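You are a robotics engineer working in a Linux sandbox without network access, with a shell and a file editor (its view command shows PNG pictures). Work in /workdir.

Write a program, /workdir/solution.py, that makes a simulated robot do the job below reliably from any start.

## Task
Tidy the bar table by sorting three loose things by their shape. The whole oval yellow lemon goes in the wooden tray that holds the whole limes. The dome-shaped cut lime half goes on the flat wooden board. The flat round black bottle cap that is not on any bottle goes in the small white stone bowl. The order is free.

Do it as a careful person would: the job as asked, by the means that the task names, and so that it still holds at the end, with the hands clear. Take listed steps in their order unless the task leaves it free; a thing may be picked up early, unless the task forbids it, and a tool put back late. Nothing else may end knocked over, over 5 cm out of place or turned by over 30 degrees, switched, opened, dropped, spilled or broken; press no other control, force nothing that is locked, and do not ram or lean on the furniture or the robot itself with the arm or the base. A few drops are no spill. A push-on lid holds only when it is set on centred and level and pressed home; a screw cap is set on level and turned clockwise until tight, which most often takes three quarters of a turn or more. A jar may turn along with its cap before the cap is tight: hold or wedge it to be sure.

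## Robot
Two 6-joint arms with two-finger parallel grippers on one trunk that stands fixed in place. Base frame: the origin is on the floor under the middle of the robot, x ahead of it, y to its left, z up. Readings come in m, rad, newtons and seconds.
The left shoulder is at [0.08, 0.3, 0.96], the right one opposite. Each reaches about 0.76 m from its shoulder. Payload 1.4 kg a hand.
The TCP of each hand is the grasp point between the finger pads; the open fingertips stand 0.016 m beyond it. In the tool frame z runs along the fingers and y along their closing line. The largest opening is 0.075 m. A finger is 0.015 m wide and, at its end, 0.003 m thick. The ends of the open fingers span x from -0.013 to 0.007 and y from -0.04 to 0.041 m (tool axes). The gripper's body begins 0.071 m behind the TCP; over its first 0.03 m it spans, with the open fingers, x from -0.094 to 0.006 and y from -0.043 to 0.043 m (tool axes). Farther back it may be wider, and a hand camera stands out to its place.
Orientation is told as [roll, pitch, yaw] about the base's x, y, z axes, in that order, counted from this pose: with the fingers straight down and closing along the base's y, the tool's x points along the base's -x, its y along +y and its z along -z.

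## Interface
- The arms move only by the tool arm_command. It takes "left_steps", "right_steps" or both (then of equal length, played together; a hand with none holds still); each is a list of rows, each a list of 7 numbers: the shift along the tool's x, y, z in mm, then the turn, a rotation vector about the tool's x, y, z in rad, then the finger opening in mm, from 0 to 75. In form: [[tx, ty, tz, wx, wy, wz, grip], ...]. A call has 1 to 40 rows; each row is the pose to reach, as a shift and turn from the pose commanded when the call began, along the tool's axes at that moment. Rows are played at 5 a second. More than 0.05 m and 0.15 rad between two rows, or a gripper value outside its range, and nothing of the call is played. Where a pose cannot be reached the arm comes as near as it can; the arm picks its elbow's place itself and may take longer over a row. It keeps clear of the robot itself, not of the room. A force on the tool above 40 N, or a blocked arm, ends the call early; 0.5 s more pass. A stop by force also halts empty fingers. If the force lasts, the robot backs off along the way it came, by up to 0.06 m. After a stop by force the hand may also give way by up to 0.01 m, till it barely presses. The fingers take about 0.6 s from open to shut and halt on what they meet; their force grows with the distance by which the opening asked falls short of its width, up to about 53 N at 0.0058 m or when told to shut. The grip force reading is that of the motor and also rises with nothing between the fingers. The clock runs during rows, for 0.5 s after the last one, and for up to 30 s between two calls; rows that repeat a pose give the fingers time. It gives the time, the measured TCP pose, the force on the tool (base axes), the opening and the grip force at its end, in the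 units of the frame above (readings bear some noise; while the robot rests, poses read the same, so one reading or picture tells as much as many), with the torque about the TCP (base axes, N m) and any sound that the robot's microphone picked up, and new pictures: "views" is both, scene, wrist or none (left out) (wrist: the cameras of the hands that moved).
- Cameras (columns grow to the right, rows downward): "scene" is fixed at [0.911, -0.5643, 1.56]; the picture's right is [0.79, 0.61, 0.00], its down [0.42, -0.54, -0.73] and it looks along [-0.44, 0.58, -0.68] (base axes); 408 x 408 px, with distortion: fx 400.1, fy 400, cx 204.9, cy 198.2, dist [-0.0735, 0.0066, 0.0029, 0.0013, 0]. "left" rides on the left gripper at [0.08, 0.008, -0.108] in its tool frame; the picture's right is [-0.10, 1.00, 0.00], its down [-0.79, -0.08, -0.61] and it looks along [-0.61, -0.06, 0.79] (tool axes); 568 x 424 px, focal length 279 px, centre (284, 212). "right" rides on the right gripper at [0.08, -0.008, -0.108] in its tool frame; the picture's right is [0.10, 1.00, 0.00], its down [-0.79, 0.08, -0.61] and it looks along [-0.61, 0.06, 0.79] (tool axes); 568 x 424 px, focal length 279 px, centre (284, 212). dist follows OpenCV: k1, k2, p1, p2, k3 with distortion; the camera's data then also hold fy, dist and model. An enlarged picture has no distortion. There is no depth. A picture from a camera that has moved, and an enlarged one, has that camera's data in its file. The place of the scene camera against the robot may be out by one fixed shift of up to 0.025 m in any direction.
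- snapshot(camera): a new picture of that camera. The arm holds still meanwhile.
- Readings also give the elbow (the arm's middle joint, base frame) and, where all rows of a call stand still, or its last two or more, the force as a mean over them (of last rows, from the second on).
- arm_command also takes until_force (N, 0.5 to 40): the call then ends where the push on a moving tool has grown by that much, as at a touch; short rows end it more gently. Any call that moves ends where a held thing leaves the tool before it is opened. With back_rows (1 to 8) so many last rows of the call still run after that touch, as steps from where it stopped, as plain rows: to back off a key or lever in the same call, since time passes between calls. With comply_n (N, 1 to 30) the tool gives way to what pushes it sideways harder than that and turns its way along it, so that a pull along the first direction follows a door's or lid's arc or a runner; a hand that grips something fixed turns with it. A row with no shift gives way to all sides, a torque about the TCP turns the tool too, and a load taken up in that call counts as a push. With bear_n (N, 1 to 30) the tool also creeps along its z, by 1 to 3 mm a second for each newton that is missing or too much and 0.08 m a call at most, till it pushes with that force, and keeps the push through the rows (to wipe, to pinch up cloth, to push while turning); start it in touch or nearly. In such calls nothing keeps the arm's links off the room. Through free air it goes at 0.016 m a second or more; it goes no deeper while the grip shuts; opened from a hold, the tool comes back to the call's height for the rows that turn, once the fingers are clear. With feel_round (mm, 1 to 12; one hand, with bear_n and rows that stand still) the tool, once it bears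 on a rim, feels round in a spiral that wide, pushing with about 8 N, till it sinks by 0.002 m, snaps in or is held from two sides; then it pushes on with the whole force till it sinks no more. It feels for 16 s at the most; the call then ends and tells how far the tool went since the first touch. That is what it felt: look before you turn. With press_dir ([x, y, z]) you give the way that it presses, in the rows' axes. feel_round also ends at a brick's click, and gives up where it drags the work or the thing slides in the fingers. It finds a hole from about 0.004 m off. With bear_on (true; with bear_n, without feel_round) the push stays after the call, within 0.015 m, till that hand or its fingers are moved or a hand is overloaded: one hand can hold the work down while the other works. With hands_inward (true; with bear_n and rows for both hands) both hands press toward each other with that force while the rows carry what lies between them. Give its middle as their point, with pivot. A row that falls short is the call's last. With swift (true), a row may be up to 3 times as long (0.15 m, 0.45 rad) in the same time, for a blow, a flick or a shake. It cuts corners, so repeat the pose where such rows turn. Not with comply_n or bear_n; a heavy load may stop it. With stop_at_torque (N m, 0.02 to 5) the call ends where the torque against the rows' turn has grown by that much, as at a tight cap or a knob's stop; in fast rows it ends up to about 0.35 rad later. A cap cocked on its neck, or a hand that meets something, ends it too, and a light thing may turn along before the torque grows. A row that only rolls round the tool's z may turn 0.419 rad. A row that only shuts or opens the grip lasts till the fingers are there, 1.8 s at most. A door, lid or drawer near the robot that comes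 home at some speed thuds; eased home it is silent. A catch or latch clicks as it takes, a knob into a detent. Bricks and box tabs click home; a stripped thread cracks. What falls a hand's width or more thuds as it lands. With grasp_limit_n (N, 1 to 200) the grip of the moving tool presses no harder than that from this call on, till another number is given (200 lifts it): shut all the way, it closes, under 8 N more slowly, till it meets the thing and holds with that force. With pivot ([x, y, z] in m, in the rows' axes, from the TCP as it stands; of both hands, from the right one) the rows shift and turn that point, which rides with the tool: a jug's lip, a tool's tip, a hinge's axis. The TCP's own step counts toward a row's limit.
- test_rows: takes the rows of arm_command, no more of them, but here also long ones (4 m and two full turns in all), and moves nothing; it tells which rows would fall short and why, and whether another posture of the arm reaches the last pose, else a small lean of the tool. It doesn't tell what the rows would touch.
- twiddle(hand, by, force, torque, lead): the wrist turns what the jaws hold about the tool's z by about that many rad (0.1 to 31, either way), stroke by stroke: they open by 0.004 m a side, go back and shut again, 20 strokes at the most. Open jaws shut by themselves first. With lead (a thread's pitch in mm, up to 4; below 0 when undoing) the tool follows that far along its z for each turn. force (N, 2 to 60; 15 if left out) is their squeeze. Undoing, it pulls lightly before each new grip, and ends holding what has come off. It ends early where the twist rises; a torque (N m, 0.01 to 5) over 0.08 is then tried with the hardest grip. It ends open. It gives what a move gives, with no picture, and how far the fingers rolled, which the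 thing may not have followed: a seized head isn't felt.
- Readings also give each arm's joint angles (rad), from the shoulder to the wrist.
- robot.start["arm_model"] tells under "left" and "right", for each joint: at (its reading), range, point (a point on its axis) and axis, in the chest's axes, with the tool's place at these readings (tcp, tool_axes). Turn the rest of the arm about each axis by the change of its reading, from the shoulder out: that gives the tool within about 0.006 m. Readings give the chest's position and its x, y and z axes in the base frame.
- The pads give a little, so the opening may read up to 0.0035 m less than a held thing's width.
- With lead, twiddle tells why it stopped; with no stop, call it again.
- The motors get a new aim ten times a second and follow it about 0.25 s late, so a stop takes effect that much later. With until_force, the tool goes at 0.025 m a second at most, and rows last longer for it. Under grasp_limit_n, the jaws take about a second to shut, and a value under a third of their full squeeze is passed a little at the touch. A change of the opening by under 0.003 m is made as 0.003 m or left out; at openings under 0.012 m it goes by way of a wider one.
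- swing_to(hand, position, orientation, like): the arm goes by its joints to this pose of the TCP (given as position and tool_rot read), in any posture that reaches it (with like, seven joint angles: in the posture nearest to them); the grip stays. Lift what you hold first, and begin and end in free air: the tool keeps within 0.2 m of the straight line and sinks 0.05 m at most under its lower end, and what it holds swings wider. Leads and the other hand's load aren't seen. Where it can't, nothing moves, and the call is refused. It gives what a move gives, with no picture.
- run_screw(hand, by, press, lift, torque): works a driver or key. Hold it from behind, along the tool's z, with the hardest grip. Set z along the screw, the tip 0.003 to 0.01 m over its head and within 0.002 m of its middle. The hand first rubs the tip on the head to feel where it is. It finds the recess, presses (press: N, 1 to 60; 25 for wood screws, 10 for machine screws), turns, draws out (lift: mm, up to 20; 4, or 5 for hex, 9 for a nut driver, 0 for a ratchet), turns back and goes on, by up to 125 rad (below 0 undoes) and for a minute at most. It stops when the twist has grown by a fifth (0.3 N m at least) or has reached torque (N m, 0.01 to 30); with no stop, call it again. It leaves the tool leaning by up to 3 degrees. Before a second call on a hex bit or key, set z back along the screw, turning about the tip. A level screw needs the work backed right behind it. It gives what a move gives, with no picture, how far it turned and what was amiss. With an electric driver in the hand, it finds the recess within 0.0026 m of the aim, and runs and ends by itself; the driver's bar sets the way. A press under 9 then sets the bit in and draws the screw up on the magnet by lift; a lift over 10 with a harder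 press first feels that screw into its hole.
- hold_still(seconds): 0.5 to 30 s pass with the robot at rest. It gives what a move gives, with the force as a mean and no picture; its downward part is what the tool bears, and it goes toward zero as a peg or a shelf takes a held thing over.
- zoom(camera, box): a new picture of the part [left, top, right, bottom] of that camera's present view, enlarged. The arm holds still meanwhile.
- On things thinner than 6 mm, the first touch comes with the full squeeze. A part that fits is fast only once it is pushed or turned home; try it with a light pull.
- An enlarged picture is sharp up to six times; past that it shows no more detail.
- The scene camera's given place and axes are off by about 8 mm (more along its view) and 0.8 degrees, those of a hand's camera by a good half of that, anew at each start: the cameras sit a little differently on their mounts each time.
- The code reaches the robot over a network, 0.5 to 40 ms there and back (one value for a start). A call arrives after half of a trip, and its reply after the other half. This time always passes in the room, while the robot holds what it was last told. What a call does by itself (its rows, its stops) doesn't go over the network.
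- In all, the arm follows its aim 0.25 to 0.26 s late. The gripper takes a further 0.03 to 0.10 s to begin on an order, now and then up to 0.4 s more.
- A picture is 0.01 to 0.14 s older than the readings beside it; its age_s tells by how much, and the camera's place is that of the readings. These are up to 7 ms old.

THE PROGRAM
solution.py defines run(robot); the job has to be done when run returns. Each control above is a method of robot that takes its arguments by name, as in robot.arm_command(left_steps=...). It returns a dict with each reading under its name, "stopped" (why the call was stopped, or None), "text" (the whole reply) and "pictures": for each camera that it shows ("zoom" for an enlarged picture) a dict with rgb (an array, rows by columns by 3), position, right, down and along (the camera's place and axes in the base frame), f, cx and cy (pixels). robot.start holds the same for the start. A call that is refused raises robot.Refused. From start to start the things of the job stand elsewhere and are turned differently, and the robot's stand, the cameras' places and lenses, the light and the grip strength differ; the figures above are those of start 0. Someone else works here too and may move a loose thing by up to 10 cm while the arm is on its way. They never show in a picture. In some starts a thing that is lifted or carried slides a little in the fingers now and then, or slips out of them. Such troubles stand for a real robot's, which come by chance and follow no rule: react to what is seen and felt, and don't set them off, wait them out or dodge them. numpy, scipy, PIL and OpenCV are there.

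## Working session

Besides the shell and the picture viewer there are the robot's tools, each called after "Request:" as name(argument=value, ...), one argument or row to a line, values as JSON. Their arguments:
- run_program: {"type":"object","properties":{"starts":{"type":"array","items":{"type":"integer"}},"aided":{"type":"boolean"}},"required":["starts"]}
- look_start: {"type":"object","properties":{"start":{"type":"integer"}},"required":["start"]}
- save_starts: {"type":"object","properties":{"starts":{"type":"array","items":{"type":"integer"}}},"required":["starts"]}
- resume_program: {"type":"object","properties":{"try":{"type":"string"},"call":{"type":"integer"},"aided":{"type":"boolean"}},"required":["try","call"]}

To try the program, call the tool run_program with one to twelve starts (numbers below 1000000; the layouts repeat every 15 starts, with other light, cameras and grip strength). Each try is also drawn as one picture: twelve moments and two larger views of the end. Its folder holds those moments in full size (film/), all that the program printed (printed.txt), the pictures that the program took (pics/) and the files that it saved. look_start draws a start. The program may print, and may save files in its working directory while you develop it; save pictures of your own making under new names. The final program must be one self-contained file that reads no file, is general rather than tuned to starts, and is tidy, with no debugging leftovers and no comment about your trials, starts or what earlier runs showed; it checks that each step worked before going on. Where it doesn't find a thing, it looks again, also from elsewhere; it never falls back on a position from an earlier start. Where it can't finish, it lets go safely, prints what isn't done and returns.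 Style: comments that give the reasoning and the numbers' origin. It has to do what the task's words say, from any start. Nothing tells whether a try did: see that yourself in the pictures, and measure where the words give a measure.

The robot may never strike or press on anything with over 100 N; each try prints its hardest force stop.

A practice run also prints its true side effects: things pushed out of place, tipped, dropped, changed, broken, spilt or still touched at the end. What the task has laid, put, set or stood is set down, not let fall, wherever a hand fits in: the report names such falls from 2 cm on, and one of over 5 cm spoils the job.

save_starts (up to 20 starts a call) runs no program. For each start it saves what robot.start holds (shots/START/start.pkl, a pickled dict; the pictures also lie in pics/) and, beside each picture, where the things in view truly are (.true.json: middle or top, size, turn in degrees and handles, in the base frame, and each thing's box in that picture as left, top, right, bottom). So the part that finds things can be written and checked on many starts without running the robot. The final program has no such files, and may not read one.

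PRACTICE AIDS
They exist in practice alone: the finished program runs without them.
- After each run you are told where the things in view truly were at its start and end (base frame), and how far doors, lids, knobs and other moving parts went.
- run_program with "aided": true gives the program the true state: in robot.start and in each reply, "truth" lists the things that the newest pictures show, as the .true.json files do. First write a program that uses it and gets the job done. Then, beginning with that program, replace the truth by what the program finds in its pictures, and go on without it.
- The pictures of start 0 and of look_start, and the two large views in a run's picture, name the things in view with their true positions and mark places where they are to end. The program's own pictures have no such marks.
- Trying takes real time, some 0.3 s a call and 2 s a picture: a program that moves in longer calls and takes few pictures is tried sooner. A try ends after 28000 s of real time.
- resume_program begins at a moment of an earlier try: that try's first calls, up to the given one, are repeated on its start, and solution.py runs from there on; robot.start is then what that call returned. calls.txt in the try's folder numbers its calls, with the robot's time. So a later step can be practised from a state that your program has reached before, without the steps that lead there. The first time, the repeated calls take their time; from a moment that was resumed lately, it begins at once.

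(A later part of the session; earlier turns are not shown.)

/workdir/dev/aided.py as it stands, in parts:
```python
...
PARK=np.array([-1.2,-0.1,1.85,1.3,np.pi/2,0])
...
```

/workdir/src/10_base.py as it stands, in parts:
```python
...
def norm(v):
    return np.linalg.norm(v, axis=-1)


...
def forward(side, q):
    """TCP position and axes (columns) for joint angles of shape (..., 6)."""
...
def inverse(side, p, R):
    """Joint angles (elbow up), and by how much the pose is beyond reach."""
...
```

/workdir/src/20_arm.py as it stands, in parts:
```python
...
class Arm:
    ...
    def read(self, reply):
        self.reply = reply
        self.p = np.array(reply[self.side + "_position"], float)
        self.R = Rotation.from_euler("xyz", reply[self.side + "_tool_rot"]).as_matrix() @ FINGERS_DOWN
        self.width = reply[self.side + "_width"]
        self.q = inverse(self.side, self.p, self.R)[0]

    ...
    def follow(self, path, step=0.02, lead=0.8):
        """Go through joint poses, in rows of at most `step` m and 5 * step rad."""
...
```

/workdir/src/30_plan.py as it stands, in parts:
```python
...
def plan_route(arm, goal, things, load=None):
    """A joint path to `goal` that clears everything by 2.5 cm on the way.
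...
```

```bash
cd /workdir && ls -la . src dev runs && cat src/10_base.py src/20_arm.py
```

```text
.:
total 60
drwxr-xr-x  8 agent agent  4096 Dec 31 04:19 .
drwxr-xr-x 22 root  root   4096 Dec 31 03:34 ..
drwxr-xr-x  2 agent agent  4096 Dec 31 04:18 dev
drwxr-xr-x  2 agent agent  4096 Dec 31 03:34 pics
drwxr-xr-x 16 agent agent  4096 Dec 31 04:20 runs
drwxr-xr-x 22 agent agent  4096 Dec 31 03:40 shots
-rw-r--r--  1 agent agent 27009 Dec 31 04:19 solution.py
drwxr-xr-x  2 agent agent  4096 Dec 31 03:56 src
drwxr-xr-x  3 agent agent  4096 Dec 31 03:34 start0

dev:
total 14816
drwxr-xr-x 2 agent agent    4096 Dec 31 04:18 .
drwxr-xr-x 8 agent agent    4096 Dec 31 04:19 ..
-rw-r--r-- 1 agent agent    2087 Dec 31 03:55 a2.py
-rw-r--r-- 1 agent agent     724 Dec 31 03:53 a3.py
-rw-r--r-- 1 agent agent    4053 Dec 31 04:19 aided.py
-rwxr-xr-x 1 agent agent      48 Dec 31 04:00 build.sh
-rw-r--r-- 1 agent agent    1363 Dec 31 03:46 e1.py
-rw-r--r-- 1 agent agent     600 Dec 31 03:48 e2.py
-rw-r--r-- 1 agent agent     849 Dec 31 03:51 e3.py
-rw-r--r-- 1 agent agent     667 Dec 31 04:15 e4.py
-rw-r--r-- 1 agent agent     267 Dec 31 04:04 env.py
-rw-r--r-- 1 agent agent    3240 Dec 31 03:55 kin.py
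-rw-r--r-- 1 agent agent 3715756 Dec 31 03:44 m0.png
-rw-r--r-- 1 agent agent 3643726 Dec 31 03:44 m1.png
-rw-r--r-- 1 agent agent 3667341 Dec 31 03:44 m2.png
-rw-r--r-- 1 agent agent 1248345 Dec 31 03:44 m3.png
-rw-r--r-- 1 agent agent     685 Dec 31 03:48 mont.py
-rw-r--r-- 1 agent agent     854 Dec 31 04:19 proxy.py
-rw-r--r-- 1 agent agent     822 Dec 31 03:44 show.py
-rw-r--r-- 1 agent agent    1146 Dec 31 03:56 t1.py
-rw-r--r-- 1 agent agent     370 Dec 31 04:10 t2.py
-rw-r--r-- 1 agent agent     294 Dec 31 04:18 t3.py
-rw-r--r-- 1 agent agent     662 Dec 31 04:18 util.py
-rw-r--r-- 1 agent agent 2806119 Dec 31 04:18 v.png

runs:
total 64
drwxr-xr-x 16 agent agent 4096 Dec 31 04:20 .
drwxr-xr-x  8 agent agent 4096 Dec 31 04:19 ..
drwxr-xr-x  4 agent agent 4096 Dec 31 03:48 002_start0
drwxr-xr-x  4 agent agent 4096 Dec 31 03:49 003_start18
drwxr-xr-x  4 agent agent 4096 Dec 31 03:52 004_start18
drwxr-xr-x  4 agent agent 4096 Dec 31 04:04 005_start0
drwxr-xr-x  4 agent agent 4096 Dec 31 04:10 006_start0
drwxr-xr-x  4 agent agent 4096 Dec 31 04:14 007_start0
drwxr-xr-x  4 agent agent 4096 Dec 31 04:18 008_start0
drwxr-xr-x  4 agent agent 4096 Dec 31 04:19 009_start1
drwxr-xr-x  4 agent agent 4096 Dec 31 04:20 009_start2
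drwxr-xr-x  4 agent agent 4096 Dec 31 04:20 009_start3
drwxr-xr-x  4 agent agent 4096 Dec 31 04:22 009_start4
drwxr-xr-x  4 agent agent 4096 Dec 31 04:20 009_start5
drwxr-xr-x  4 agent agent 4096 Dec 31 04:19 009_start6
drwxr-xr-x  4 agent agent 4096 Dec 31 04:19 009_start7

src:
total 36
drwxr-xr-x 2 agent agent  4096 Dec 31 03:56 .
drwxr-xr-x 8 agent agent  4096 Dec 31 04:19 ..
-rw-r--r-- 1 agent agent  4726 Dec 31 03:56 10_base.py
-rw-r--r-- 1 agent agent  5409 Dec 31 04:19 20_arm.py
-rw-r--r-- 1 agent agent 11967 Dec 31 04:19 30_plan.py
from dataclasses import dataclass, replace

import cv2
import numpy as np
from scipy.spatial.transform import Rotation

# ---------------------------------------------------------------------------
# The things. Lengths in m; they are the things' own measures, not places.
# ---------------------------------------------------------------------------
TABLE = 0.900                                    # height of the bar's top
LEMON = np.array([0.0415, 0.029, 0.028])         # half axes
LIME = np.array([0.029, 0.024, 0.023])
HALF_R, HALF_H = 0.029, 0.026                    # lime half: cut face, depth
CAP_R, CAP_H = 0.019, 0.014
BOWL_R, BOWL_H = 0.0625, 0.049                   # outside
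BOWL_RIM_R, BOWL_FLOOR_R, BOWL_FLOOR = 0.053, 0.045, 0.010   # inside
TRAY = np.array([0.120, 0.085])                  # half length and width
TRAY_H, TRAY_FLOOR, TRAY_WALL = 0.035, 0.006, 0.008
BOARD, BOARD_H = np.array([0.150, 0.100]), 0.022
UP = np.array([0.0, 0.0, 1.0])


@dataclass
class Thing:
    """Something on the table: the middle of its bounding box and its turn."""
    kind: str
    at: np.ndarray
    yaw: float = 0.0
    score: float = 0.0       # how well the picture bore it out, 0 to 1


def turn(axis, angle):
    """Rotation matrices about a base axis; angle may be an array."""
    angle = np.asarray(angle, float)
    vectors = angle.reshape(-1, 1) * np.eye(3)["xyz".index(axis)]
    return Rotation.from_rotvec(vectors).as_matrix().reshape(angle.shape + (3, 3))


def norm(v):
    return np.linalg.norm(v, axis=-1)


# ---------------------------------------------------------------------------
# Kinematics. The link lengths follow from the joint points in arm_model. The
# left arm is the right one's mirror image, so one formula serves both.
# ---------------------------------------------------------------------------
ARM_ROOT = np.array([0.06, -0.30, 0.96])         # first axis, at shoulder height
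SHOULDER_OUT, UPPER_ARM, FOREARM, WRIST = 0.02, 0.264, 0.2522, 0.074
TCP_X, TCP_Z = 0.044, 0.1663                     # TCP from the wrist's centre
STRAIGHT = 0.24                                  # elbow reading when stretched
# Joint ranges less 0.06 rad or so, which the servo needs to lead the joint.
# The elbow keeps a bend of 0.25 rad: that costs only 4 mm of reach.
Q_MIN = np.array([-2.0, -1.2, STRAIGHT + 0.25, -1.46, 0.35, -1.98])
Q_MAX = np.array([2.0, 1.9, 2.7, 1.46, 2.8, 1.98])
FINGERS_DOWN = np.diag([-1.0, 1.0, -1.0])
MIRROR = np.array([1.0, -1.0, 1.0])


def mirrored(side, p, R):
    return (p * MIRROR, R * MIRROR[:, None] * MIRROR) if side == "left" else (p, R)


def forward(side, q):
    """TCP position and axes (columns) for joint angles of shape (..., 6)."""
    az, shoulder, elbow, pitch, lean, roll = np.moveaxis(q, -1, 0)
    fore, hand = shoulder + elbow - STRAIGHT, shoulder + elbow + pitch
    out = SHOULDER_OUT + UPPER_ARM * np.sin(shoulder) + FOREARM * np.sin(fore) + WRIST * np.sin(hand)
    up = UPPER_ARM * np.cos(shoulder) + FOREARM * np.cos(fore) + WRIST * np.cos(hand)
    swing = turn("z", az)
    R = swing @ turn("y", hand) @ turn("x", lean - np.pi / 2) @ turn("z", roll)
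    wrist = ARM_ROOT + swing[..., 0] * out[..., None] + UP * up[..., None]
    return mirrored(side, wrist + TCP_X * R[..., 0] + TCP_Z * R[..., 2], R)


def inverse(side, p, R):
    """Joint angles (elbow up), and by how much the pose is beyond reach."""
    p, R = mirrored(side, p, R)
    wrist = p - TCP_X * R[..., 0] - TCP_Z * R[..., 2] - ARM_ROOT
    az = np.arctan2(wrist[..., 1], wrist[..., 0])
    R = turn("z", -az) @ R
    hand = np.arctan2(R[..., 0, 2], R[..., 2, 2]) % (2 * np.pi)
    lean = np.pi / 2 - np.arcsin(np.clip(R[..., 1, 2], -1, 1))
    roll = np.arctan2(R[..., 1, 0], R[..., 1, 1])
    out = norm(wrist[..., :2]) - SHOULDER_OUT - WRIST * np.sin(hand)
    up = wrist[..., 2] - WRIST * np.cos(hand)
    span = np.hypot(out, up)
    bend = np.arccos(np.clip((span**2 - UPPER_ARM**2 - FOREARM**2) / (2 * UPPER_ARM * FOREARM), -1, 1))
    shoulder = np.arctan2(out, up) - np.arctan2(FOREARM * np.sin(bend), UPPER_ARM + FOREARM * np.cos(bend))
    elbow = bend + STRAIGHT
    q = np.stack([az, shoulder, elbow, hand - shoulder - elbow, lean, roll], -1)
    return q, np.maximum(span - UPPER_ARM - FOREARM, 0)


def shortfall(side, p, R):
    """0 for a pose within the joint ranges, else roughly the miss in m."""
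    q, beyond = inverse(side, p, R)
    over = np.maximum(Q_MIN - q, 0) + np.maximum(q - Q_MAX, 0)
    return beyond + over @ np.array([0.2, 0.2, 0.02, 0.2, 0.2, 0.1])


def facing(side, p):
    """The heading in which the arm points when it reaches for p."""
    return np.arctan2(p[..., 1] - (0.3 if side == "left" else -0.3), p[..., 0] - ARM_ROOT[0])


# ---------------------------------------------------------------------------
# Moving an arm
# ---------------------------------------------------------------------------
class Trouble(Exception):
    """A step did not work; the job looks again and tries anew."""


# Friction leaves each joint this far (rad) behind its command.
JOINT_LAG = np.array([0.004, 0.013, 0.009, 0.008, 0.005, 0.005])
NIMBLE = np.array([1.0, 0.5, 0.7, 1.0, 0.0, 0.0])
OPEN = 75.0


class Arm:
    """One arm, servoed on its joint readings.

    Rows count from the commanded pose, which the robot doesn't report, so it
    is tracked here. Each joint acts like a gear with play: it stays put until
    the command is JOINT_LAG ahead. `play` is where in that band the command
    stands, and `bias` is the rest of the miss (sag, model error).
    """

    def __init__(self, robot, side):
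        self.robot, self.side, self.grip = robot, side, OPEN
        self.read(robot.start)
        self.resync()

    def read(self, reply):
        self.reply = reply
        self.p = np.array(reply[self.side + "_position"], float)
        self.R = Rotation.from_euler("xyz", reply[self.side + "_tool_rot"]).as_matrix() @ FINGERS_DOWN
        self.width = reply[self.side + "_width"]
        self.q = inverse(self.side, self.p, self.R)[0]

    def resync(self):
        self.command, self.play, self.bias = self.q.copy(), np.zeros(6), np.zeros(6)

    def send(self, commands, grips=None, **options):
        """Play joint commands as rows; raises Trouble if the call is stopped."""
        p0, R0 = forward(self.side, self.command)
        p, R = forward(self.side, np.array(commands))
        grips = np.broadcast_to(self.grip if grips is None else grips, len(p))
        rows = np.c_[(p - p0) @ R0 * 1000, Rotation.from_matrix(R0.T @ R).as_rotvec(), grips]
        self.read(self.robot.arm_command(**{self.side + "_steps": rows.tolist()}, **options))
        self.grip = float(grips[-1])
        if self.reply["stopped"]:
            self.resync()
            raise Trouble(f"{self.side} arm stopped: {self.reply['stopped']}")
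        if "out of reach" in self.reply["text"]:
            print("SHORT", commands[-1], self.q)
        for command in commands:
            self.play = np.clip(self.play + command - self.command, -JOINT_LAG, JOINT_LAG)
            self.command = command
        self.bias = self.q - (self.command - self.play)

    def follow(self, path, step=0.02, lead=0.8):
        """Go through joint poses, in rows of at most `step` m and 5 * step rad."""
        path = np.vstack([self.q, path])
        p, R = forward(self.side, path)
        turned = Rotation.from_matrix(R[:-1].transpose(0, 2, 1) @ R[1:]).magnitude()
        along = np.r_[0, np.cumsum(np.maximum(norm(np.diff(p, axis=0)), turned / 5) + 1e-9)]
        # Ease in and out, so that neither the soft arm nor its load is jolted.
        count = int(np.ceil(along[-1] / step * 1.25))
        even = np.arange(1, count + 1) / count
        stations = along[-1] * (even - 0.25 * np.sin(2 * np.pi * even) / (2 * np.pi))
        poses = np.stack([np.interp(stations, along, joint) for joint in path.T], -1)
        for first in range(0, count, 40):
            q, play, commands = self.q, self.play, []
            for pose in poses[first:first + 40]:
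                # A joint that has to move gets the lead that friction takes.
                share = np.clip(np.abs(pose - q) / 0.002, 0, 1)
                play = play + share * (lead * JOINT_LAG * np.sign(pose - q) - play)
                command = pose - self.bias + play
                command[2] = max(command[2], STRAIGHT + 0.08)
                commands.append(command)
                q = pose
            self.send(commands)

    def line(self, p, R, step=0.01):
        """Move the TCP straight to a pose."""
        share = np.linspace(0, 1, 9)[1:, None]
        twist = Rotation.from_matrix(self.R.T @ R).as_rotvec()
        path, _ = inverse(self.side, self.p + share * (p - self.p),
                          self.R @ Rotation.from_rotvec(share * twist).as_matrix())
        self.follow(path, step)

    def settle(self, p, within=0.003):
        """Take up what is left of the miss at a pose."""
        for _ in range(2):
            if norm(self.p - p) < within:
                return
            # Least joint motion for the position alone: near full stretch the exact
            # pose would take large joint moves that nearly cancel, each with its play.
            reach = (forward(self.side, self.q + 1e-4 * np.diag(NIMBLE))[0] - self.p).T / 1e-4
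            move = reach.T @ np.linalg.solve(reach @ reach.T + 0.02**2 * np.eye(3), p - self.p)
            self.follow([self.q + 0.8 * NIMBLE * move], 0.002, lead=0.4)
            print("     settle", np.round((self.p - p) * 1000, 1))

    def sync(self):
        p, R = forward(self.side, self.q)
        angles = Rotation.from_matrix(R @ FINGERS_DOWN).as_euler("xyz")
        command = self.q
        self.read(self.robot.swing_to(hand=self.side, position=p.tolist(), orientation=angles.tolist(),
                                      like=self.reply[self.side + "_joint angles"]))
        self.command, self.play, self.bias = command, np.zeros(6), np.zeros(6)

    def set_grip(self, grip, rows=1, **options):
        self.send([self.command] * rows, np.linspace(self.width * 1000, grip, rows + 1)[1:].clip(0, OPEN), **options)
```

```bash
cd /workdir && cat src/30_plan.py dev/aided.py dev/proxy.py dev/build.sh dev/env.py dev/util.py
```

```text
# ---------------------------------------------------------------------------
# Clearance: the hand as a cloud of points, the things as distance functions
# ---------------------------------------------------------------------------
def hand_points(side, width):
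    """Points on the hand's surface in the tool frame, at a finger opening."""
    points = []
    # A finger is a wedge: 3 mm thick at its tip and 21 mm at its root, with a
    # straight edge at x = 0.007 and a curved one that runs out to the rail.
    for z in np.linspace(0.016, -0.062, 13):
        back = np.interp(z, [-0.062, -0.05, -0.035, -0.005, 0.016], [-0.094, -0.06, -0.042, -0.024, -0.013])
        outer = width / 2 + np.interp(z, [-0.057, 0.016], [0.021, 0.003])
        points += [(x, sign * y, z) for x in np.linspace(0.007, back, 3)
                   for y in (width / 2, outer) for sign in (-1, 1)]
    for z in (-0.071, -0.09):                                    # rail
        points += [(x, y, z) for x in (0.006, -0.094) for y in np.linspace(-0.043, 0.043, 7)]
        points += [(x, y, z) for x in (-0.02, -0.044, -0.07) for y in (-0.043, 0.043)]
    points += [(-TCP_X + 0.03 * np.cos(a), 0.03 * np.sin(a), z)  # motors
               for a in np.arange(8) * np.pi / 4 for z in (-0.11, -0.14, -0.17)]
    # The camera is a 2 cm cube on a stalk; it hangs lowest when the hand tilts.
    axes = np.array([[-0.10, 1.0, 0.0], [-0.79, -0.08, -0.61], [-0.61, -0.06, 0.79]])
    cube = np.array([0.08, 0.008, -0.108]) - 0.011 * axes[2]
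    camera = [cube + 0.01 * (np.array(corner) - 1) @ axes for corner in np.ndindex(3, 3, 3)
              if corner.count(1) != 1]
    camera += list(np.linspace([0.0, 0.0, -0.125], cube, 6))
    return np.vstack([points, np.array(camera) * (1 if side == "left" else MIRROR)])


def ring(radius, z, count=24):
    a = np.arange(count) * 2 * np.pi / count
    return np.c_[radius * np.cos(a), radius * np.sin(a), np.full(count, z)]


def surface(kind, count=24):
    """Points on a loose thing, about its middle."""
    if kind == "cap":
        return np.vstack([ring(CAP_R, z, count) for z in (-CAP_H / 2, CAP_H / 2)])
    if kind == "half":      # it rests on its dome, the cut face up
        return np.vstack([ring(HALF_R * np.cos(a), HALF_H * (0.5 - np.sin(a)), count)
                          for a in np.linspace(0, np.pi / 2, count // 4 + 1)])
    ball = np.vstack([ring(np.cos(a), np.sin(a), count) for a in np.linspace(-1, 1, count // 2 + 1) * np.pi / 2])
    return ball * (LEMON if kind == "lemon" else LIME)


def rectangle(xy, half, corner=0.012):
    """Signed distance to a rectangle with rounded corners."""
    d = np.abs(xy) - half + corner
    return norm(np.maximum(d, 0)) + np.minimum(d.max(-1), 0) - corner


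def prism(beside, above):
    return np.hypot(np.maximum(beside, 0), np.maximum(above, 0)) + np.minimum(np.maximum(beside, above), 0)


def distance(points, things):
    """Signed distance from points to the table and the things on it."""
    height = points[..., 2] - TABLE
    nearest = height
    for thing in things:
        local = (points - thing.at) @ turn("z", thing.yaw)
        if thing.kind in ("lemon", "lime"):
            axes = LEMON if thing.kind == "lemon" else LIME
            k = norm(local / axes)
            d = k * (k - 1) / (norm(local / axes**2) + 1e-9)
        elif thing.kind == "board":
            d = prism(rectangle(local[..., :2], BOARD), height - BOARD_H)
        elif thing.kind == "tray":
            out = rectangle(local[..., :2], TRAY)
            d = np.minimum(prism(np.maximum(out, -out - TRAY_WALL), height - TRAY_H),
                           prism(out, height - TRAY_FLOOR))
        elif thing.kind == "bowl":
            r = norm(local[..., :2])
            inner = np.interp(height, [BOWL_FLOOR, BOWL_H - 0.015], [BOWL_FLOOR_R, BOWL_RIM_R])
            d = np.minimum(prism(np.maximum(r - BOWL_R, inner - r), height - BOWL_H),
                           prism(r - BOWL_R, height - BOWL_FLOOR))
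        else:
            radius, tall = (CAP_R, CAP_H) if thing.kind == "cap" else (HALF_R, HALF_H)
            d = prism(norm(local[..., :2]) - radius, local[..., 2] - tall / 2)
        nearest = np.minimum(nearest, d)
    return nearest


def placed(points, p, R):
    """Tool-frame points (n, 3) at poses (..., 3), (..., 3, 3)."""
    return p[..., None, :] + points @ np.swapaxes(R, -1, -2)


def hand_room(side, width, p, R, things):
    """Clearance of the hand, less what a 3 degree error of its tilt would take."""
    points = hand_points(side, width)
    return (distance(placed(points, p, R), things) - 0.05 * norm(points)).min(-1)


def minimise(cost, low, high, rounds=9, count=500):
    """Cross-entropy search in a box; returns the best point and its cost."""
    rng = np.random.default_rng(0)
    low, high = np.array(low, float), np.array(high, float)
    x = rng.uniform(low, high, (4 * count, len(low)))
    for _ in range(rounds):
        costs = cost(x)
        best = x[np.argsort(costs)[:30]]
        # New points stray from the best by the differences between them.
        a, b, c = (best[rng.integers(0, n, count)] for n in (10, 30, 30))
        x = np.vstack([best, a + 0.7 * (b - c) + rng.normal(0, 0.003, a.shape) * (high - low)]).clip(low, high)
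    return best[0], costs.min()


def lack(value, wanted):
    return np.maximum(wanted - value, 0)


# ---------------------------------------------------------------------------
# Planning
# ---------------------------------------------------------------------------
STAND_OFF = 0.06     # the fingertips then clear the lemon, the tallest thing


def plan_route(arm, goal, things, load=None):
    """A joint path to `goal` that clears everything by 2.5 cm on the way.

    The arm gains height by raising its shoulder alone: that is in reach from
    any pose, and it lifts the hand nearly straight up.
    """
    points = hand_points(arm.side, arm.width)
    if load is not None:
        points = np.vstack([points, load])
    path = np.linspace(arm.q, goal, 25)
    lifts = np.linspace(0, 0.4, 41)
    shoulder = np.eye(6)[1]
    p, R = forward(arm.side, path[:, None] - lifts[:, None] * shoulder)
    room = distance(placed(points, p, R), things).min(-1)
    need = np.where(room < 0.025, lifts + lifts[1], 0).max(1)
    need = np.max(need - 0.012 * np.maximum(np.abs(np.arange(25)[:, None] - np.arange(25)) - 1, 0), axis=1)
    return np.vstack([path - need[:, None] * shoulder, goal])


def plan_grasp(side, thing, things, tilt=0.0):
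    """The best grasp of a thing for one arm: (cost, TCP position, axes).

    `tilt` is the forward tilt that would suit the later setting down.
    """
    def pose(x):
        heading, pitch, lean = x.T
        R = turn("z", heading + facing(side, thing.at)) @ turn("x", lean) @ turn("y", -pitch) @ FINGERS_DOWN
        if thing.kind == "lemon":    # by its waist
            return thing.at + 0.003 * UP - 0.002 * R[..., 2] + 0.003 * R[..., 0], R
        if thing.kind == "half":     # by the rim of the cut face, its widest part
            return thing.at + (HALF_H / 2 - 0.002) * UP + 0.004 * R[..., 0], R
        # The cap: the fingertips' middle at its middle, their low corner 3 mm above the table.
        p = thing.at - 0.010 * R[..., 2] + 0.002 * R[..., 0]
        tips = placed(np.array([[0.007, 0, 0.016], [-0.013, 0, 0.016]]), p, R)
        return p + (TABLE + 0.003 - tips[..., 2].min(-1))[:, None] * UP, R

    def cost(x):
        p, R = pose(x)
        back = p - STAND_OFF * R[..., 2]
        total = 100 * (shortfall(side, p, R) + shortfall(side, back, R))
        # Some reach in reserve, for what the hand's camera will correct.
        total += 10 * shortfall(side, p + 0.012 * turn("z", facing(side, p))[..., 0], R)
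        total += 100 * lack(hand_room(side, 0.075, p, R, []), 0.001)
        hand = hand_points(side, 0.075)
        for at in (p, (p + back) / 2):
            cloud = placed(hand, at, R)
            near = np.where(distance(cloud, things) < cloud[..., 2] - TABLE, distance(cloud, things), 1)
            room = (near - 0.05 * norm(hand)).min(-1)
            total += 50 * lack(room, 0.002) + 5 * lack(room, 0.010)
        if thing.kind == "lemon":
            askew = R[..., 1] @ turn("z", thing.yaw)[:, 0]
            return total + 8 * askew**2 + 1.0 * x[:, 2]**2 + 0.3 * x[:, 1]**2 + 0.004 * x[:, 0]**2
        return total + 10 * x[:, 2]**2 + 0.5 * (x[:, 1] - tilt)**2 + 0.05 * x[:, 0]**2

    x, best = minimise(cost, [-2.0, -0.5, -0.5], [2.0, 1.0, 0.5], rounds=6, count=200)
    p, R = pose(x[None])
    return best, p[0], R[0]


def plan_release(side, kind, hold, width, target, things):
    """Where to let go of a held thing: (cost, TCP position, axes, fall).

    `hold` is the thing's (middle, axes) in the tool frame. The search trades
    the height of the release against room for the hand: far out the hand must
    tilt, which brings the camera down, unless the wrist rolls it aside.
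    """
    body = hold[0] + surface(kind, 12) @ hold[1].T
    floor = TABLE + {"tray": TRAY_FLOOR, "bowl": BOWL_FLOOR, "board": BOARD_H}[target.kind]
    span = {"tray": TRAY, "board": BOARD, "bowl": np.full(2, BOWL_RIM_R)}[target.kind]
    frame = turn("z", target.yaw)
    opened = min(width + 0.016, 0.075)

    def pose(x):
        spot = target.at[:2] + x[:, :2] @ frame[:2, :2].T
        R = (turn("z", facing(side, spot) + x[:, 3]) @ turn("y", -x[:, 4])
             @ FINGERS_DOWN @ turn("z", x[:, 5]))
        lowest = (R[:, 2] @ body.T).min(-1)
        return np.c_[spot - (R @ hold[0])[:, :2], floor + x[:, 2] - lowest], R

    def cost(x):
        p, R = pose(x)
        total = 100 * shortfall(side, p, R) + 12 * x[:, 2]
        total += 0.15 * lack(inverse(side, p, R)[0][:, 2], STRAIGHT + 0.6)
        room = np.minimum(hand_room(side, width, p, R, things), hand_room(side, opened, p, R, things))
        room = np.minimum(room, hand_room(side, opened, p - 0.025 * R[..., 2], R, things))
        total += 60 * lack(room, 0.002) + 4 * lack(room, 0.008)
        total += 0.02 * x[:, 3]**2 + 0.01 * x[:, 5]**2 + 0.02 * x[:, 4]**2
        level = (R @ hold[1])[:, 2]
        if kind == "lemon":
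            # Its widest section must pass down between the limes and the walls.
            cloud = placed(body, p, R)
            cloud[..., 2] = TABLE + LIME[2] + TRAY_FLOOR
            beside = distance(cloud, things).min(-1)
            inside = -rectangle(x[:, :2], TRAY) - TRAY_WALL - LEMON[1]
            return (total + 60 * lack(beside, 0.003) + 10 * lack(beside, 0.010) + 60 * lack(inside, 0)
                    + 0.1 * level[:, 0]**2)
        if kind == "cap":
            inside = BOWL_RIM_R - CAP_R - norm(x[:, :2])
            room = distance(placed(body, p, R), things).min(-1)
            return (total + 60 * lack(inside, 0.003) + 6 * lack(inside, 0.012)
                    + 60 * lack(room, np.minimum(x[:, 2], 0.003)) + 0.6 * (1 - level[:, 2]))
        inside = -rectangle(x[:, :2], BOARD) - HALF_R
        return total + 60 * lack(inside, 0.02) + 6 * lack(inside, 0.055) + 4 * (1 - level[:, 2])

    x, best = minimise(cost, [*-span, 0.001, -0.9, -0.2, -1.95], [*span, 0.06, 0.9, 1.35, 1.95], rounds=14, count=300)
    p, R = pose(x[None])
    return best, p[0], R[0], x[2], np.degrees(x[3:]), x[:2]


def plan_look(side, point, things, load, least_tilt=0.2, ahead=0.11):
    """Joint angles from which the hand's camera sees a point past what it holds."""
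    points = np.vstack([hand_points(side, 0.075), load])
    for away in np.arange(ahead, 0.3, 0.015):
        tilts = np.arange(least_tilt, least_tilt + 0.65, 0.05)
        R = turn("z", facing(side, point)) @ turn("y", -tilts) @ FINGERS_DOWN
        p = point - R @ np.array([0.03, 0.0, away])
        good = (shortfall(side, p, R) == 0) & (distance(placed(points, p, R), things).min(-1) > 0.025)
        if good.any():
            return inverse(side, p, R)[0][good.argmax()]
    raise Trouble("no pose to look from")


NAMES={'lemon':'lemon','wooden fruit tray':'tray','lime half':'half','wooden board':'board','whiskey cap':'cap','white mortar':'bowl','lime':'lime'}
def true_things(tr):
    if isinstance(tr,dict): tr=tr['things']
    return [Thing(NAMES[t['name']],np.array(t['centre'],float),np.radians(t['yaw'])) for t in tr if t['name'] in NAMES]
PARK=np.array([-1.2,-0.1,1.85,1.3,np.pi/2,0])
def run(robot):
    np.set_printoptions(precision=3,suppress=True)
    arms={s:Arm(robot,s) for s in('left','right')}
    def tiles(tag):
        robot.tag=tag
        for x in(0,196):
            for y in(0,196): robot.zoom(camera='scene',box=[x,y,x+212,y+212])
        return true_things(robot.snapshot(camera='scene')['truth'])
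    def look(a,tag,p=None):
        robot.tag=tag;r=robot.snapshot(camera=a.side)
        if p is not None: print('  ',tag,'miss',np.round((a.p-p)*1000,1),'w',a.width)
        return true_things(r['truth'])
    for a in arms.values():
        a.line(a.p+[-0.01,0,0.11],a.R,0.03);a.follow([PARK],0.04);a.sync()
    limes=[t for t in true_things(robot.start['truth']) if t.kind=='lime'];W=tiles('survey')
    for k,tg,tilt in(('lemon','tray',0),('half','board',.45),('cap','bowl',.7)):
        if k!='lemon': robot.tag='scene';W=true_things(robot.snapshot(camera='scene')['truth'])
        g={t.kind:t for t in W}
        O=[t for t in W if t.kind not in(k,'lime')]+limes
        side='right' if k=='lemon' else 'left' if k=='half' or g['bowl'].at[1]>0 else 'right'
        a=arms[side];th=g[k]
        try:
            for n in range(3):
                c,p,R=plan_grasp(side,th,O,tilt)
                print(k,side,c,p)
                a.follow(plan_route(a,inverse(side,p-STAND_OFF*R[:,2],R)[0],O+[th]),0.03)
                now=[t for t in look(a,k+' far',p-STAND_OFF*R[:,2]) if t.kind==k]
                if not now: robot.tag='scene';now=[t for t in true_things(robot.snapshot(camera='scene')['truth']) if t.kind==k]
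                if norm(now[0].at-th.at)<0.003: break
                print('MOVED',th.at,now[0].at);th=now[0]
            a.line(p-0.025*R[:,2],R);look(a,k+' near',p-0.025*R[:,2])
            a.line(p,R,0.006);print('  first',np.round((a.p-p)*1000,1));a.settle(p);look(a,k+' at',p)
            a.set_grip(0,grasp_limit_n=15);now=[t for t in look(a,k+' shut',p) if t.kind==k] or [th]
            print('  pushed',now[0].at-th.at,a.reply[side+'_gripper_force'])
            hold=(a.R.T@(now[0].at-a.p),a.R.T@turn('z',now[0].yaw))
            r=plan_release(side,k,hold,a.width,g[tg],O);p,R=r[1:3];print('  release',r[0],r[3:],p+R@hold[0])
            load=hold[0]+surface(k,12)@hold[1].T
            mark=np.mean([t.at for t in limes],0) if k=='lemon' else g[tg].at if k=='cap' else p+R@hold[0]
            path=plan_route(a,plan_look(side,mark,O,load),O,load)
            a.follow(path[:1],0.01);look(a,k+' lifted',a.p)
            a.follow(path[1:],0.015);now=look(a,k+' look',a.p);robot.snapshot(camera='scene')
            for t in now:
                if t.kind==tg and norm(t.at-g[tg].at)>0.005: print('TARGET MOVED',t,g[tg])
            if k=='cap':
                a.follow(plan_route(a,plan_look(side,mark,O,load,max(0.3,np.arccos(-R[2,2])-0.3),0.07),O,load),0.015);look(a,k+' look2',a.p)
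            path=plan_route(a,inverse(side,p,R)[0],O,load)
            a.follow(path[:-1],0.015);now=[t for t in look(a,k+' over',a.p) if t.kind==k]
            if now: print('  true-read',np.round((now[0].at-a.p-a.R@hold[0])*1000,1))
            a.follow(path[-1:],0.006);print('  first',np.round((a.p-p)*1000,1));now=[t for t in look(a,k+' down',p) if t.kind==k]
            if now: print('  true-read',np.round((now[0].at-a.p-a.R@hold[0])*1000,1),now[0].at)
            a.set_grip(min(a.width*1000+16,75),4);look(a,k+' open',p)
            a.line(a.p-0.04*a.R[:,2],a.R,0.008);now=[t for t in look(a,k+' back',a.p) if t.kind==k]
            if now: print('  lies',now[0].at);O=O+now
        except Trouble as e: print('TROUBLE',e)
        a.grip=OPEN
        a.follow(plan_route(a,PARK,O),0.035);a.sync()
    tiles('end')
import pickle as _pk
class _Proxy:
    "records every call with its reply"
    def __init__(s,r):
        s.r=r;s.start=r.start;s.Refused=r.Refused;s.log=[];s.tag='';s._add('start',{},r.start)
    def _add(s,n,kw,rep):
        d={k:v for k,v in rep.items() if k not in('pictures','text')}
        d['pictures']={c:{**{k:v for k,v in p.items() if k!='rgb'},'png':cv2.imencode('.png',p['rgb'])[1]} for c,p in rep.get('pictures',{}).items()}
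        s.log.append((n,s.tag,{k:v for k,v in kw.items() if 'steps' not in k},d))
    def __getattr__(s,n):
        def f(**kw):
            rep=getattr(s.r,n)(**kw);s._add(n,kw,rep);return rep
        return f
_run=run
def run(robot):
    p=_Proxy(robot)
    import contextlib
    try:
        with open('out.txt','w') as f, contextlib.redirect_stdout(f): _run(p)
    finally: _pk.dump(p.log,open('log.pkl','wb'))
#!/bin/bash
cd /workdir; cat "$@" > solution.py
for _f in ('src/10_base.py','src/20_arm.py','src/30_plan.py','dev/util.py'): exec(open('/workdir/'+_f).read())
np.set_printoptions(precision=3,suppress=True,linewidth=160)
def load(run): return pickle.load(open(glob.glob(f'/workdir/runs/{run}*')[0]+'/log.pkl','rb'))
import json,pickle,sys,time,glob,os
NAMES={'lemon':'lemon','wooden fruit tray':'tray','lime half':'half','wooden board':'board','whiskey cap':'cap','white mortar':'bowl','lime':'lime'}
def true_things(tr):
    if isinstance(tr,dict): tr=tr['things']
    return [Thing(NAMES[t['name']],np.array(t['centre'],float),np.radians(t['yaw'])) for t in tr if t['name'] in NAMES]
def layout(i): return true_things(json.load(open(f'/workdir/shots/{i%15}/pics/000_scene.true.json')))

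sys.path.insert(0,'/workdir/dev')
from mont import mont
def pic(d,c=None):
    p=dict(d['pictures'][c] if c else list(d['pictures'].values())[0]);p['rgb']=cv2.imdecode(p['png'],1);return p
```

```bash
cd /workdir && cat runs/009_start4/out.txt | head -120; ls runs/009_start4
```

```text
lemon right 0.022795169622761114 [ 0.511 -0.168  0.932]
   lemon far miss [-1.  -1.4 -0.7] w 0.075
   lemon near miss [1.6 0.6 0.1] w 0.075
  first [-0.4 -0.8 -0.2]
   lemon at miss [-0.4 -0.8 -0.2] w 0.075
   lemon shut miss [-0.4  0.2 -0.3] w 0.0543
  pushed [0.001 0.    0.   ] 12.9
  release 0.4051243696219318 (np.float64(0.026211853672248542), array([  7.374,  62.353, -52.663]), array([ 0.062, -0.008])) [ 0.762 -0.188  0.963]
   lemon lifted miss [0. 0. 0.] w 0.0543
   lemon look miss [0. 0. 0.] w 0.0543
   lemon over miss [0. 0. 0.] w 0.0543
  true-read [-4.4  3.   2.6]
  first [-1.2 -0.8 -3.9]
   lemon down miss [-1.2 -0.8 -3.9] w 0.0543
  true-read [-3.4  3.9  2.1] [ 0.757 -0.185  0.961]
   lemon open miss [ 2.2 -1.2  0.3] w 0.0705
   lemon back miss [0. 0. 0.] w 0.0705
  lies [ 0.783 -0.183  0.934]
half left 1.244923472038668e-05 [0.492 0.115 0.922]
   half far miss [-1.8 -0.8 -0.3] w 0.075
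   half near miss [0.7 0.5 1.2] w 0.075
  first [-0.4  0.   1. ]
   half at miss [-0.4  0.   1. ] w 0.075
   half shut miss [-0.3 -0.7 -1.2] w 0.0541
  pushed [0.001 0.003 0.   ] 9.0
  release 0.13082705240275433 (np.float64(0.001), array([-1.863, 35.436, -0.094]), array([-0.066,  0.015])) [0.644 0.215 0.936]
   half lifted miss [0. 0. 0.] w 0.0541
   half look miss [0. 0. 0.] w 0.0541
   half over miss [0. 0. 0.] w 0.0541
  true-read [ 0.2 -0.6 -1.4]
  first [-4.1 -0.6  0.5]
   half down miss [-4.1 -0.6  0.5] w 0.0536
  true-read [ 0.1 -1.4 -0.2] [0.64  0.213 0.936]
   half open miss [-3.8 -0.1  1.2] w 0.0696
   half back miss [0. 0. 0.] w 0.0696
  lies [0.641 0.213 0.935]
cap left 0.020680290464060624 [0.583 0.009 0.92 ]
   cap far miss [-0.3 -2.6  1.8] w 0.0745
   cap near miss [0.1 1.3 0.2] w 0.0745
  first [-2.5  2.6  1.8]
     settle [ 3.3 -0.2  3. ]
     settle [ 1.9 -0.4  2.3]
   cap at miss [ 1.9 -0.4  2.3] w 0.0745
   cap shut miss [ 0.5 -0.4  1.9] w 0.0373
  pushed [0.001 0.003 0.   ] 15.2
  release 0.41661314550713335 (np.float64(0.021808992390803934), array([ 1.26 , 66.527, -2.037]), array([ 0.019, -0.007])) [0.727 0.01  0.946]
TROUBLE no pose to look from
calls.txt
film
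film.png
log.pkl
out.txt
pics
printed.txt
solution.py
```

```bash
cd /workdir && python - <<'E'
s=open('src/20_arm.py').read()
old=s[s.index('    def follow(self'):s.index('        poses = np.stack')]
new='''    def follow(self, path, step=0.02, lead=0.8):
        """Go through joint poses, in rows of at most `step` m (up to 0.03)."""
        corners = np.vstack([self.q, path])
        fine = np.linspace(0, len(corners) - 1, 8 * len(corners))
        path = np.stack([np.interp(fine, np.arange(len(corners)), joint) for joint in corners.T], -1)
        p, R = forward(self.side, path)
        turned = Rotation.from_matrix(R[:-1].transpose(0, 2, 1) @ R[1:]).magnitude()
        # 0.09 rad a row leaves room for the joints' lead within the limit of 0.15.
        rows = np.maximum(norm(np.diff(p, axis=0)) / step, turned / min(5 * step, 0.09))
        along = np.r_[0, np.cumsum(rows + 1e-9)]
        # Ease in and out, so that neither the soft arm nor its load is jolted.
        count = int(np.ceil(along[-1] * 1.25))
        even = np.arange(1, count + 1) / count
        stations = along[-1] * (even - 0.25 * np.sin(2 * np.pi * even) / (2 * np.pi))
'''
s=s.replace(old,new)
open('src/20_arm.py','w').write(s)
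s=open('dev/aided.py').read()
s=s.replace("a.follow([PARK],0.04)","a.follow([PARK],0.03)").replace("PARK,O),0.035)","PARK,O),0.03)")
i=s.index("            if k=='cap':\n");j=s.index("            path=plan_route(a,inverse(side,p,R)")
s=s[:i]+s[j:]
open('dev/aided.py','w').write(s)
E
dev/build.sh src/10_base.py src/20_arm.py src/30_plan.py dev/aided.py dev/proxy.py; python -c "import ast;ast.parse(open('solution.py').read())"
```

```text
(no output)
```

Request:
run_program(
  starts=[1],
  aided=true,
)

```text
start 1: the program ran to its end; ended at 128 s after 89 calls; force stops 0; side effects: none; picture: runs/010_start1/film.png
truly, at the start (base frame, m): lemon middle [0.457, -0.045, 0.928], turned 139.0 degrees; wooden fruit tray middle [0.65, -0.13, 0.917], turned 0.0 degrees; lime half middle [0.441, 0.18, 0.913], turned 30.0 degrees; wooden board middle [0.639, 0.313, 0.911], turned 96.0 degrees; whiskey cap middle [0.54, 0.055, 0.907], turned -70.0 degrees; white mortar middle [0.67, 0.05, 0.925], turned -90.0 degrees; lime middle [0.579, -0.163, 0.929], turned -82.0 degrees; lime middle [0.581, -0.088, 0.929], turned -92.0 degrees; lime middle [0.649, -0.165, 0.929], turned -82.0 degrees; lime middle [0.651, -0.09, 0.929], turned -92.0 degrees; tongs middle [0.745, -0.365, 0.915], turned -86.0 degrees
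truly, at the end (base frame, m): lemon middle [0.731, -0.135, 0.937], turned -131.0 degrees; wooden fruit tray middle [0.65, -0.13, 0.917], turned 0.0 degrees; lime half middle [0.626, 0.351, 0.935], turned 50.0 degrees; wooden board middle [0.639, 0.313, 0.911], turned 96.0 degrees; whiskey cap middle [0.694, 0.043, 0.919], turned -70.0 degrees; white mortar middle [0.67, 0.05, 0.925], turned -90.0 degrees
```

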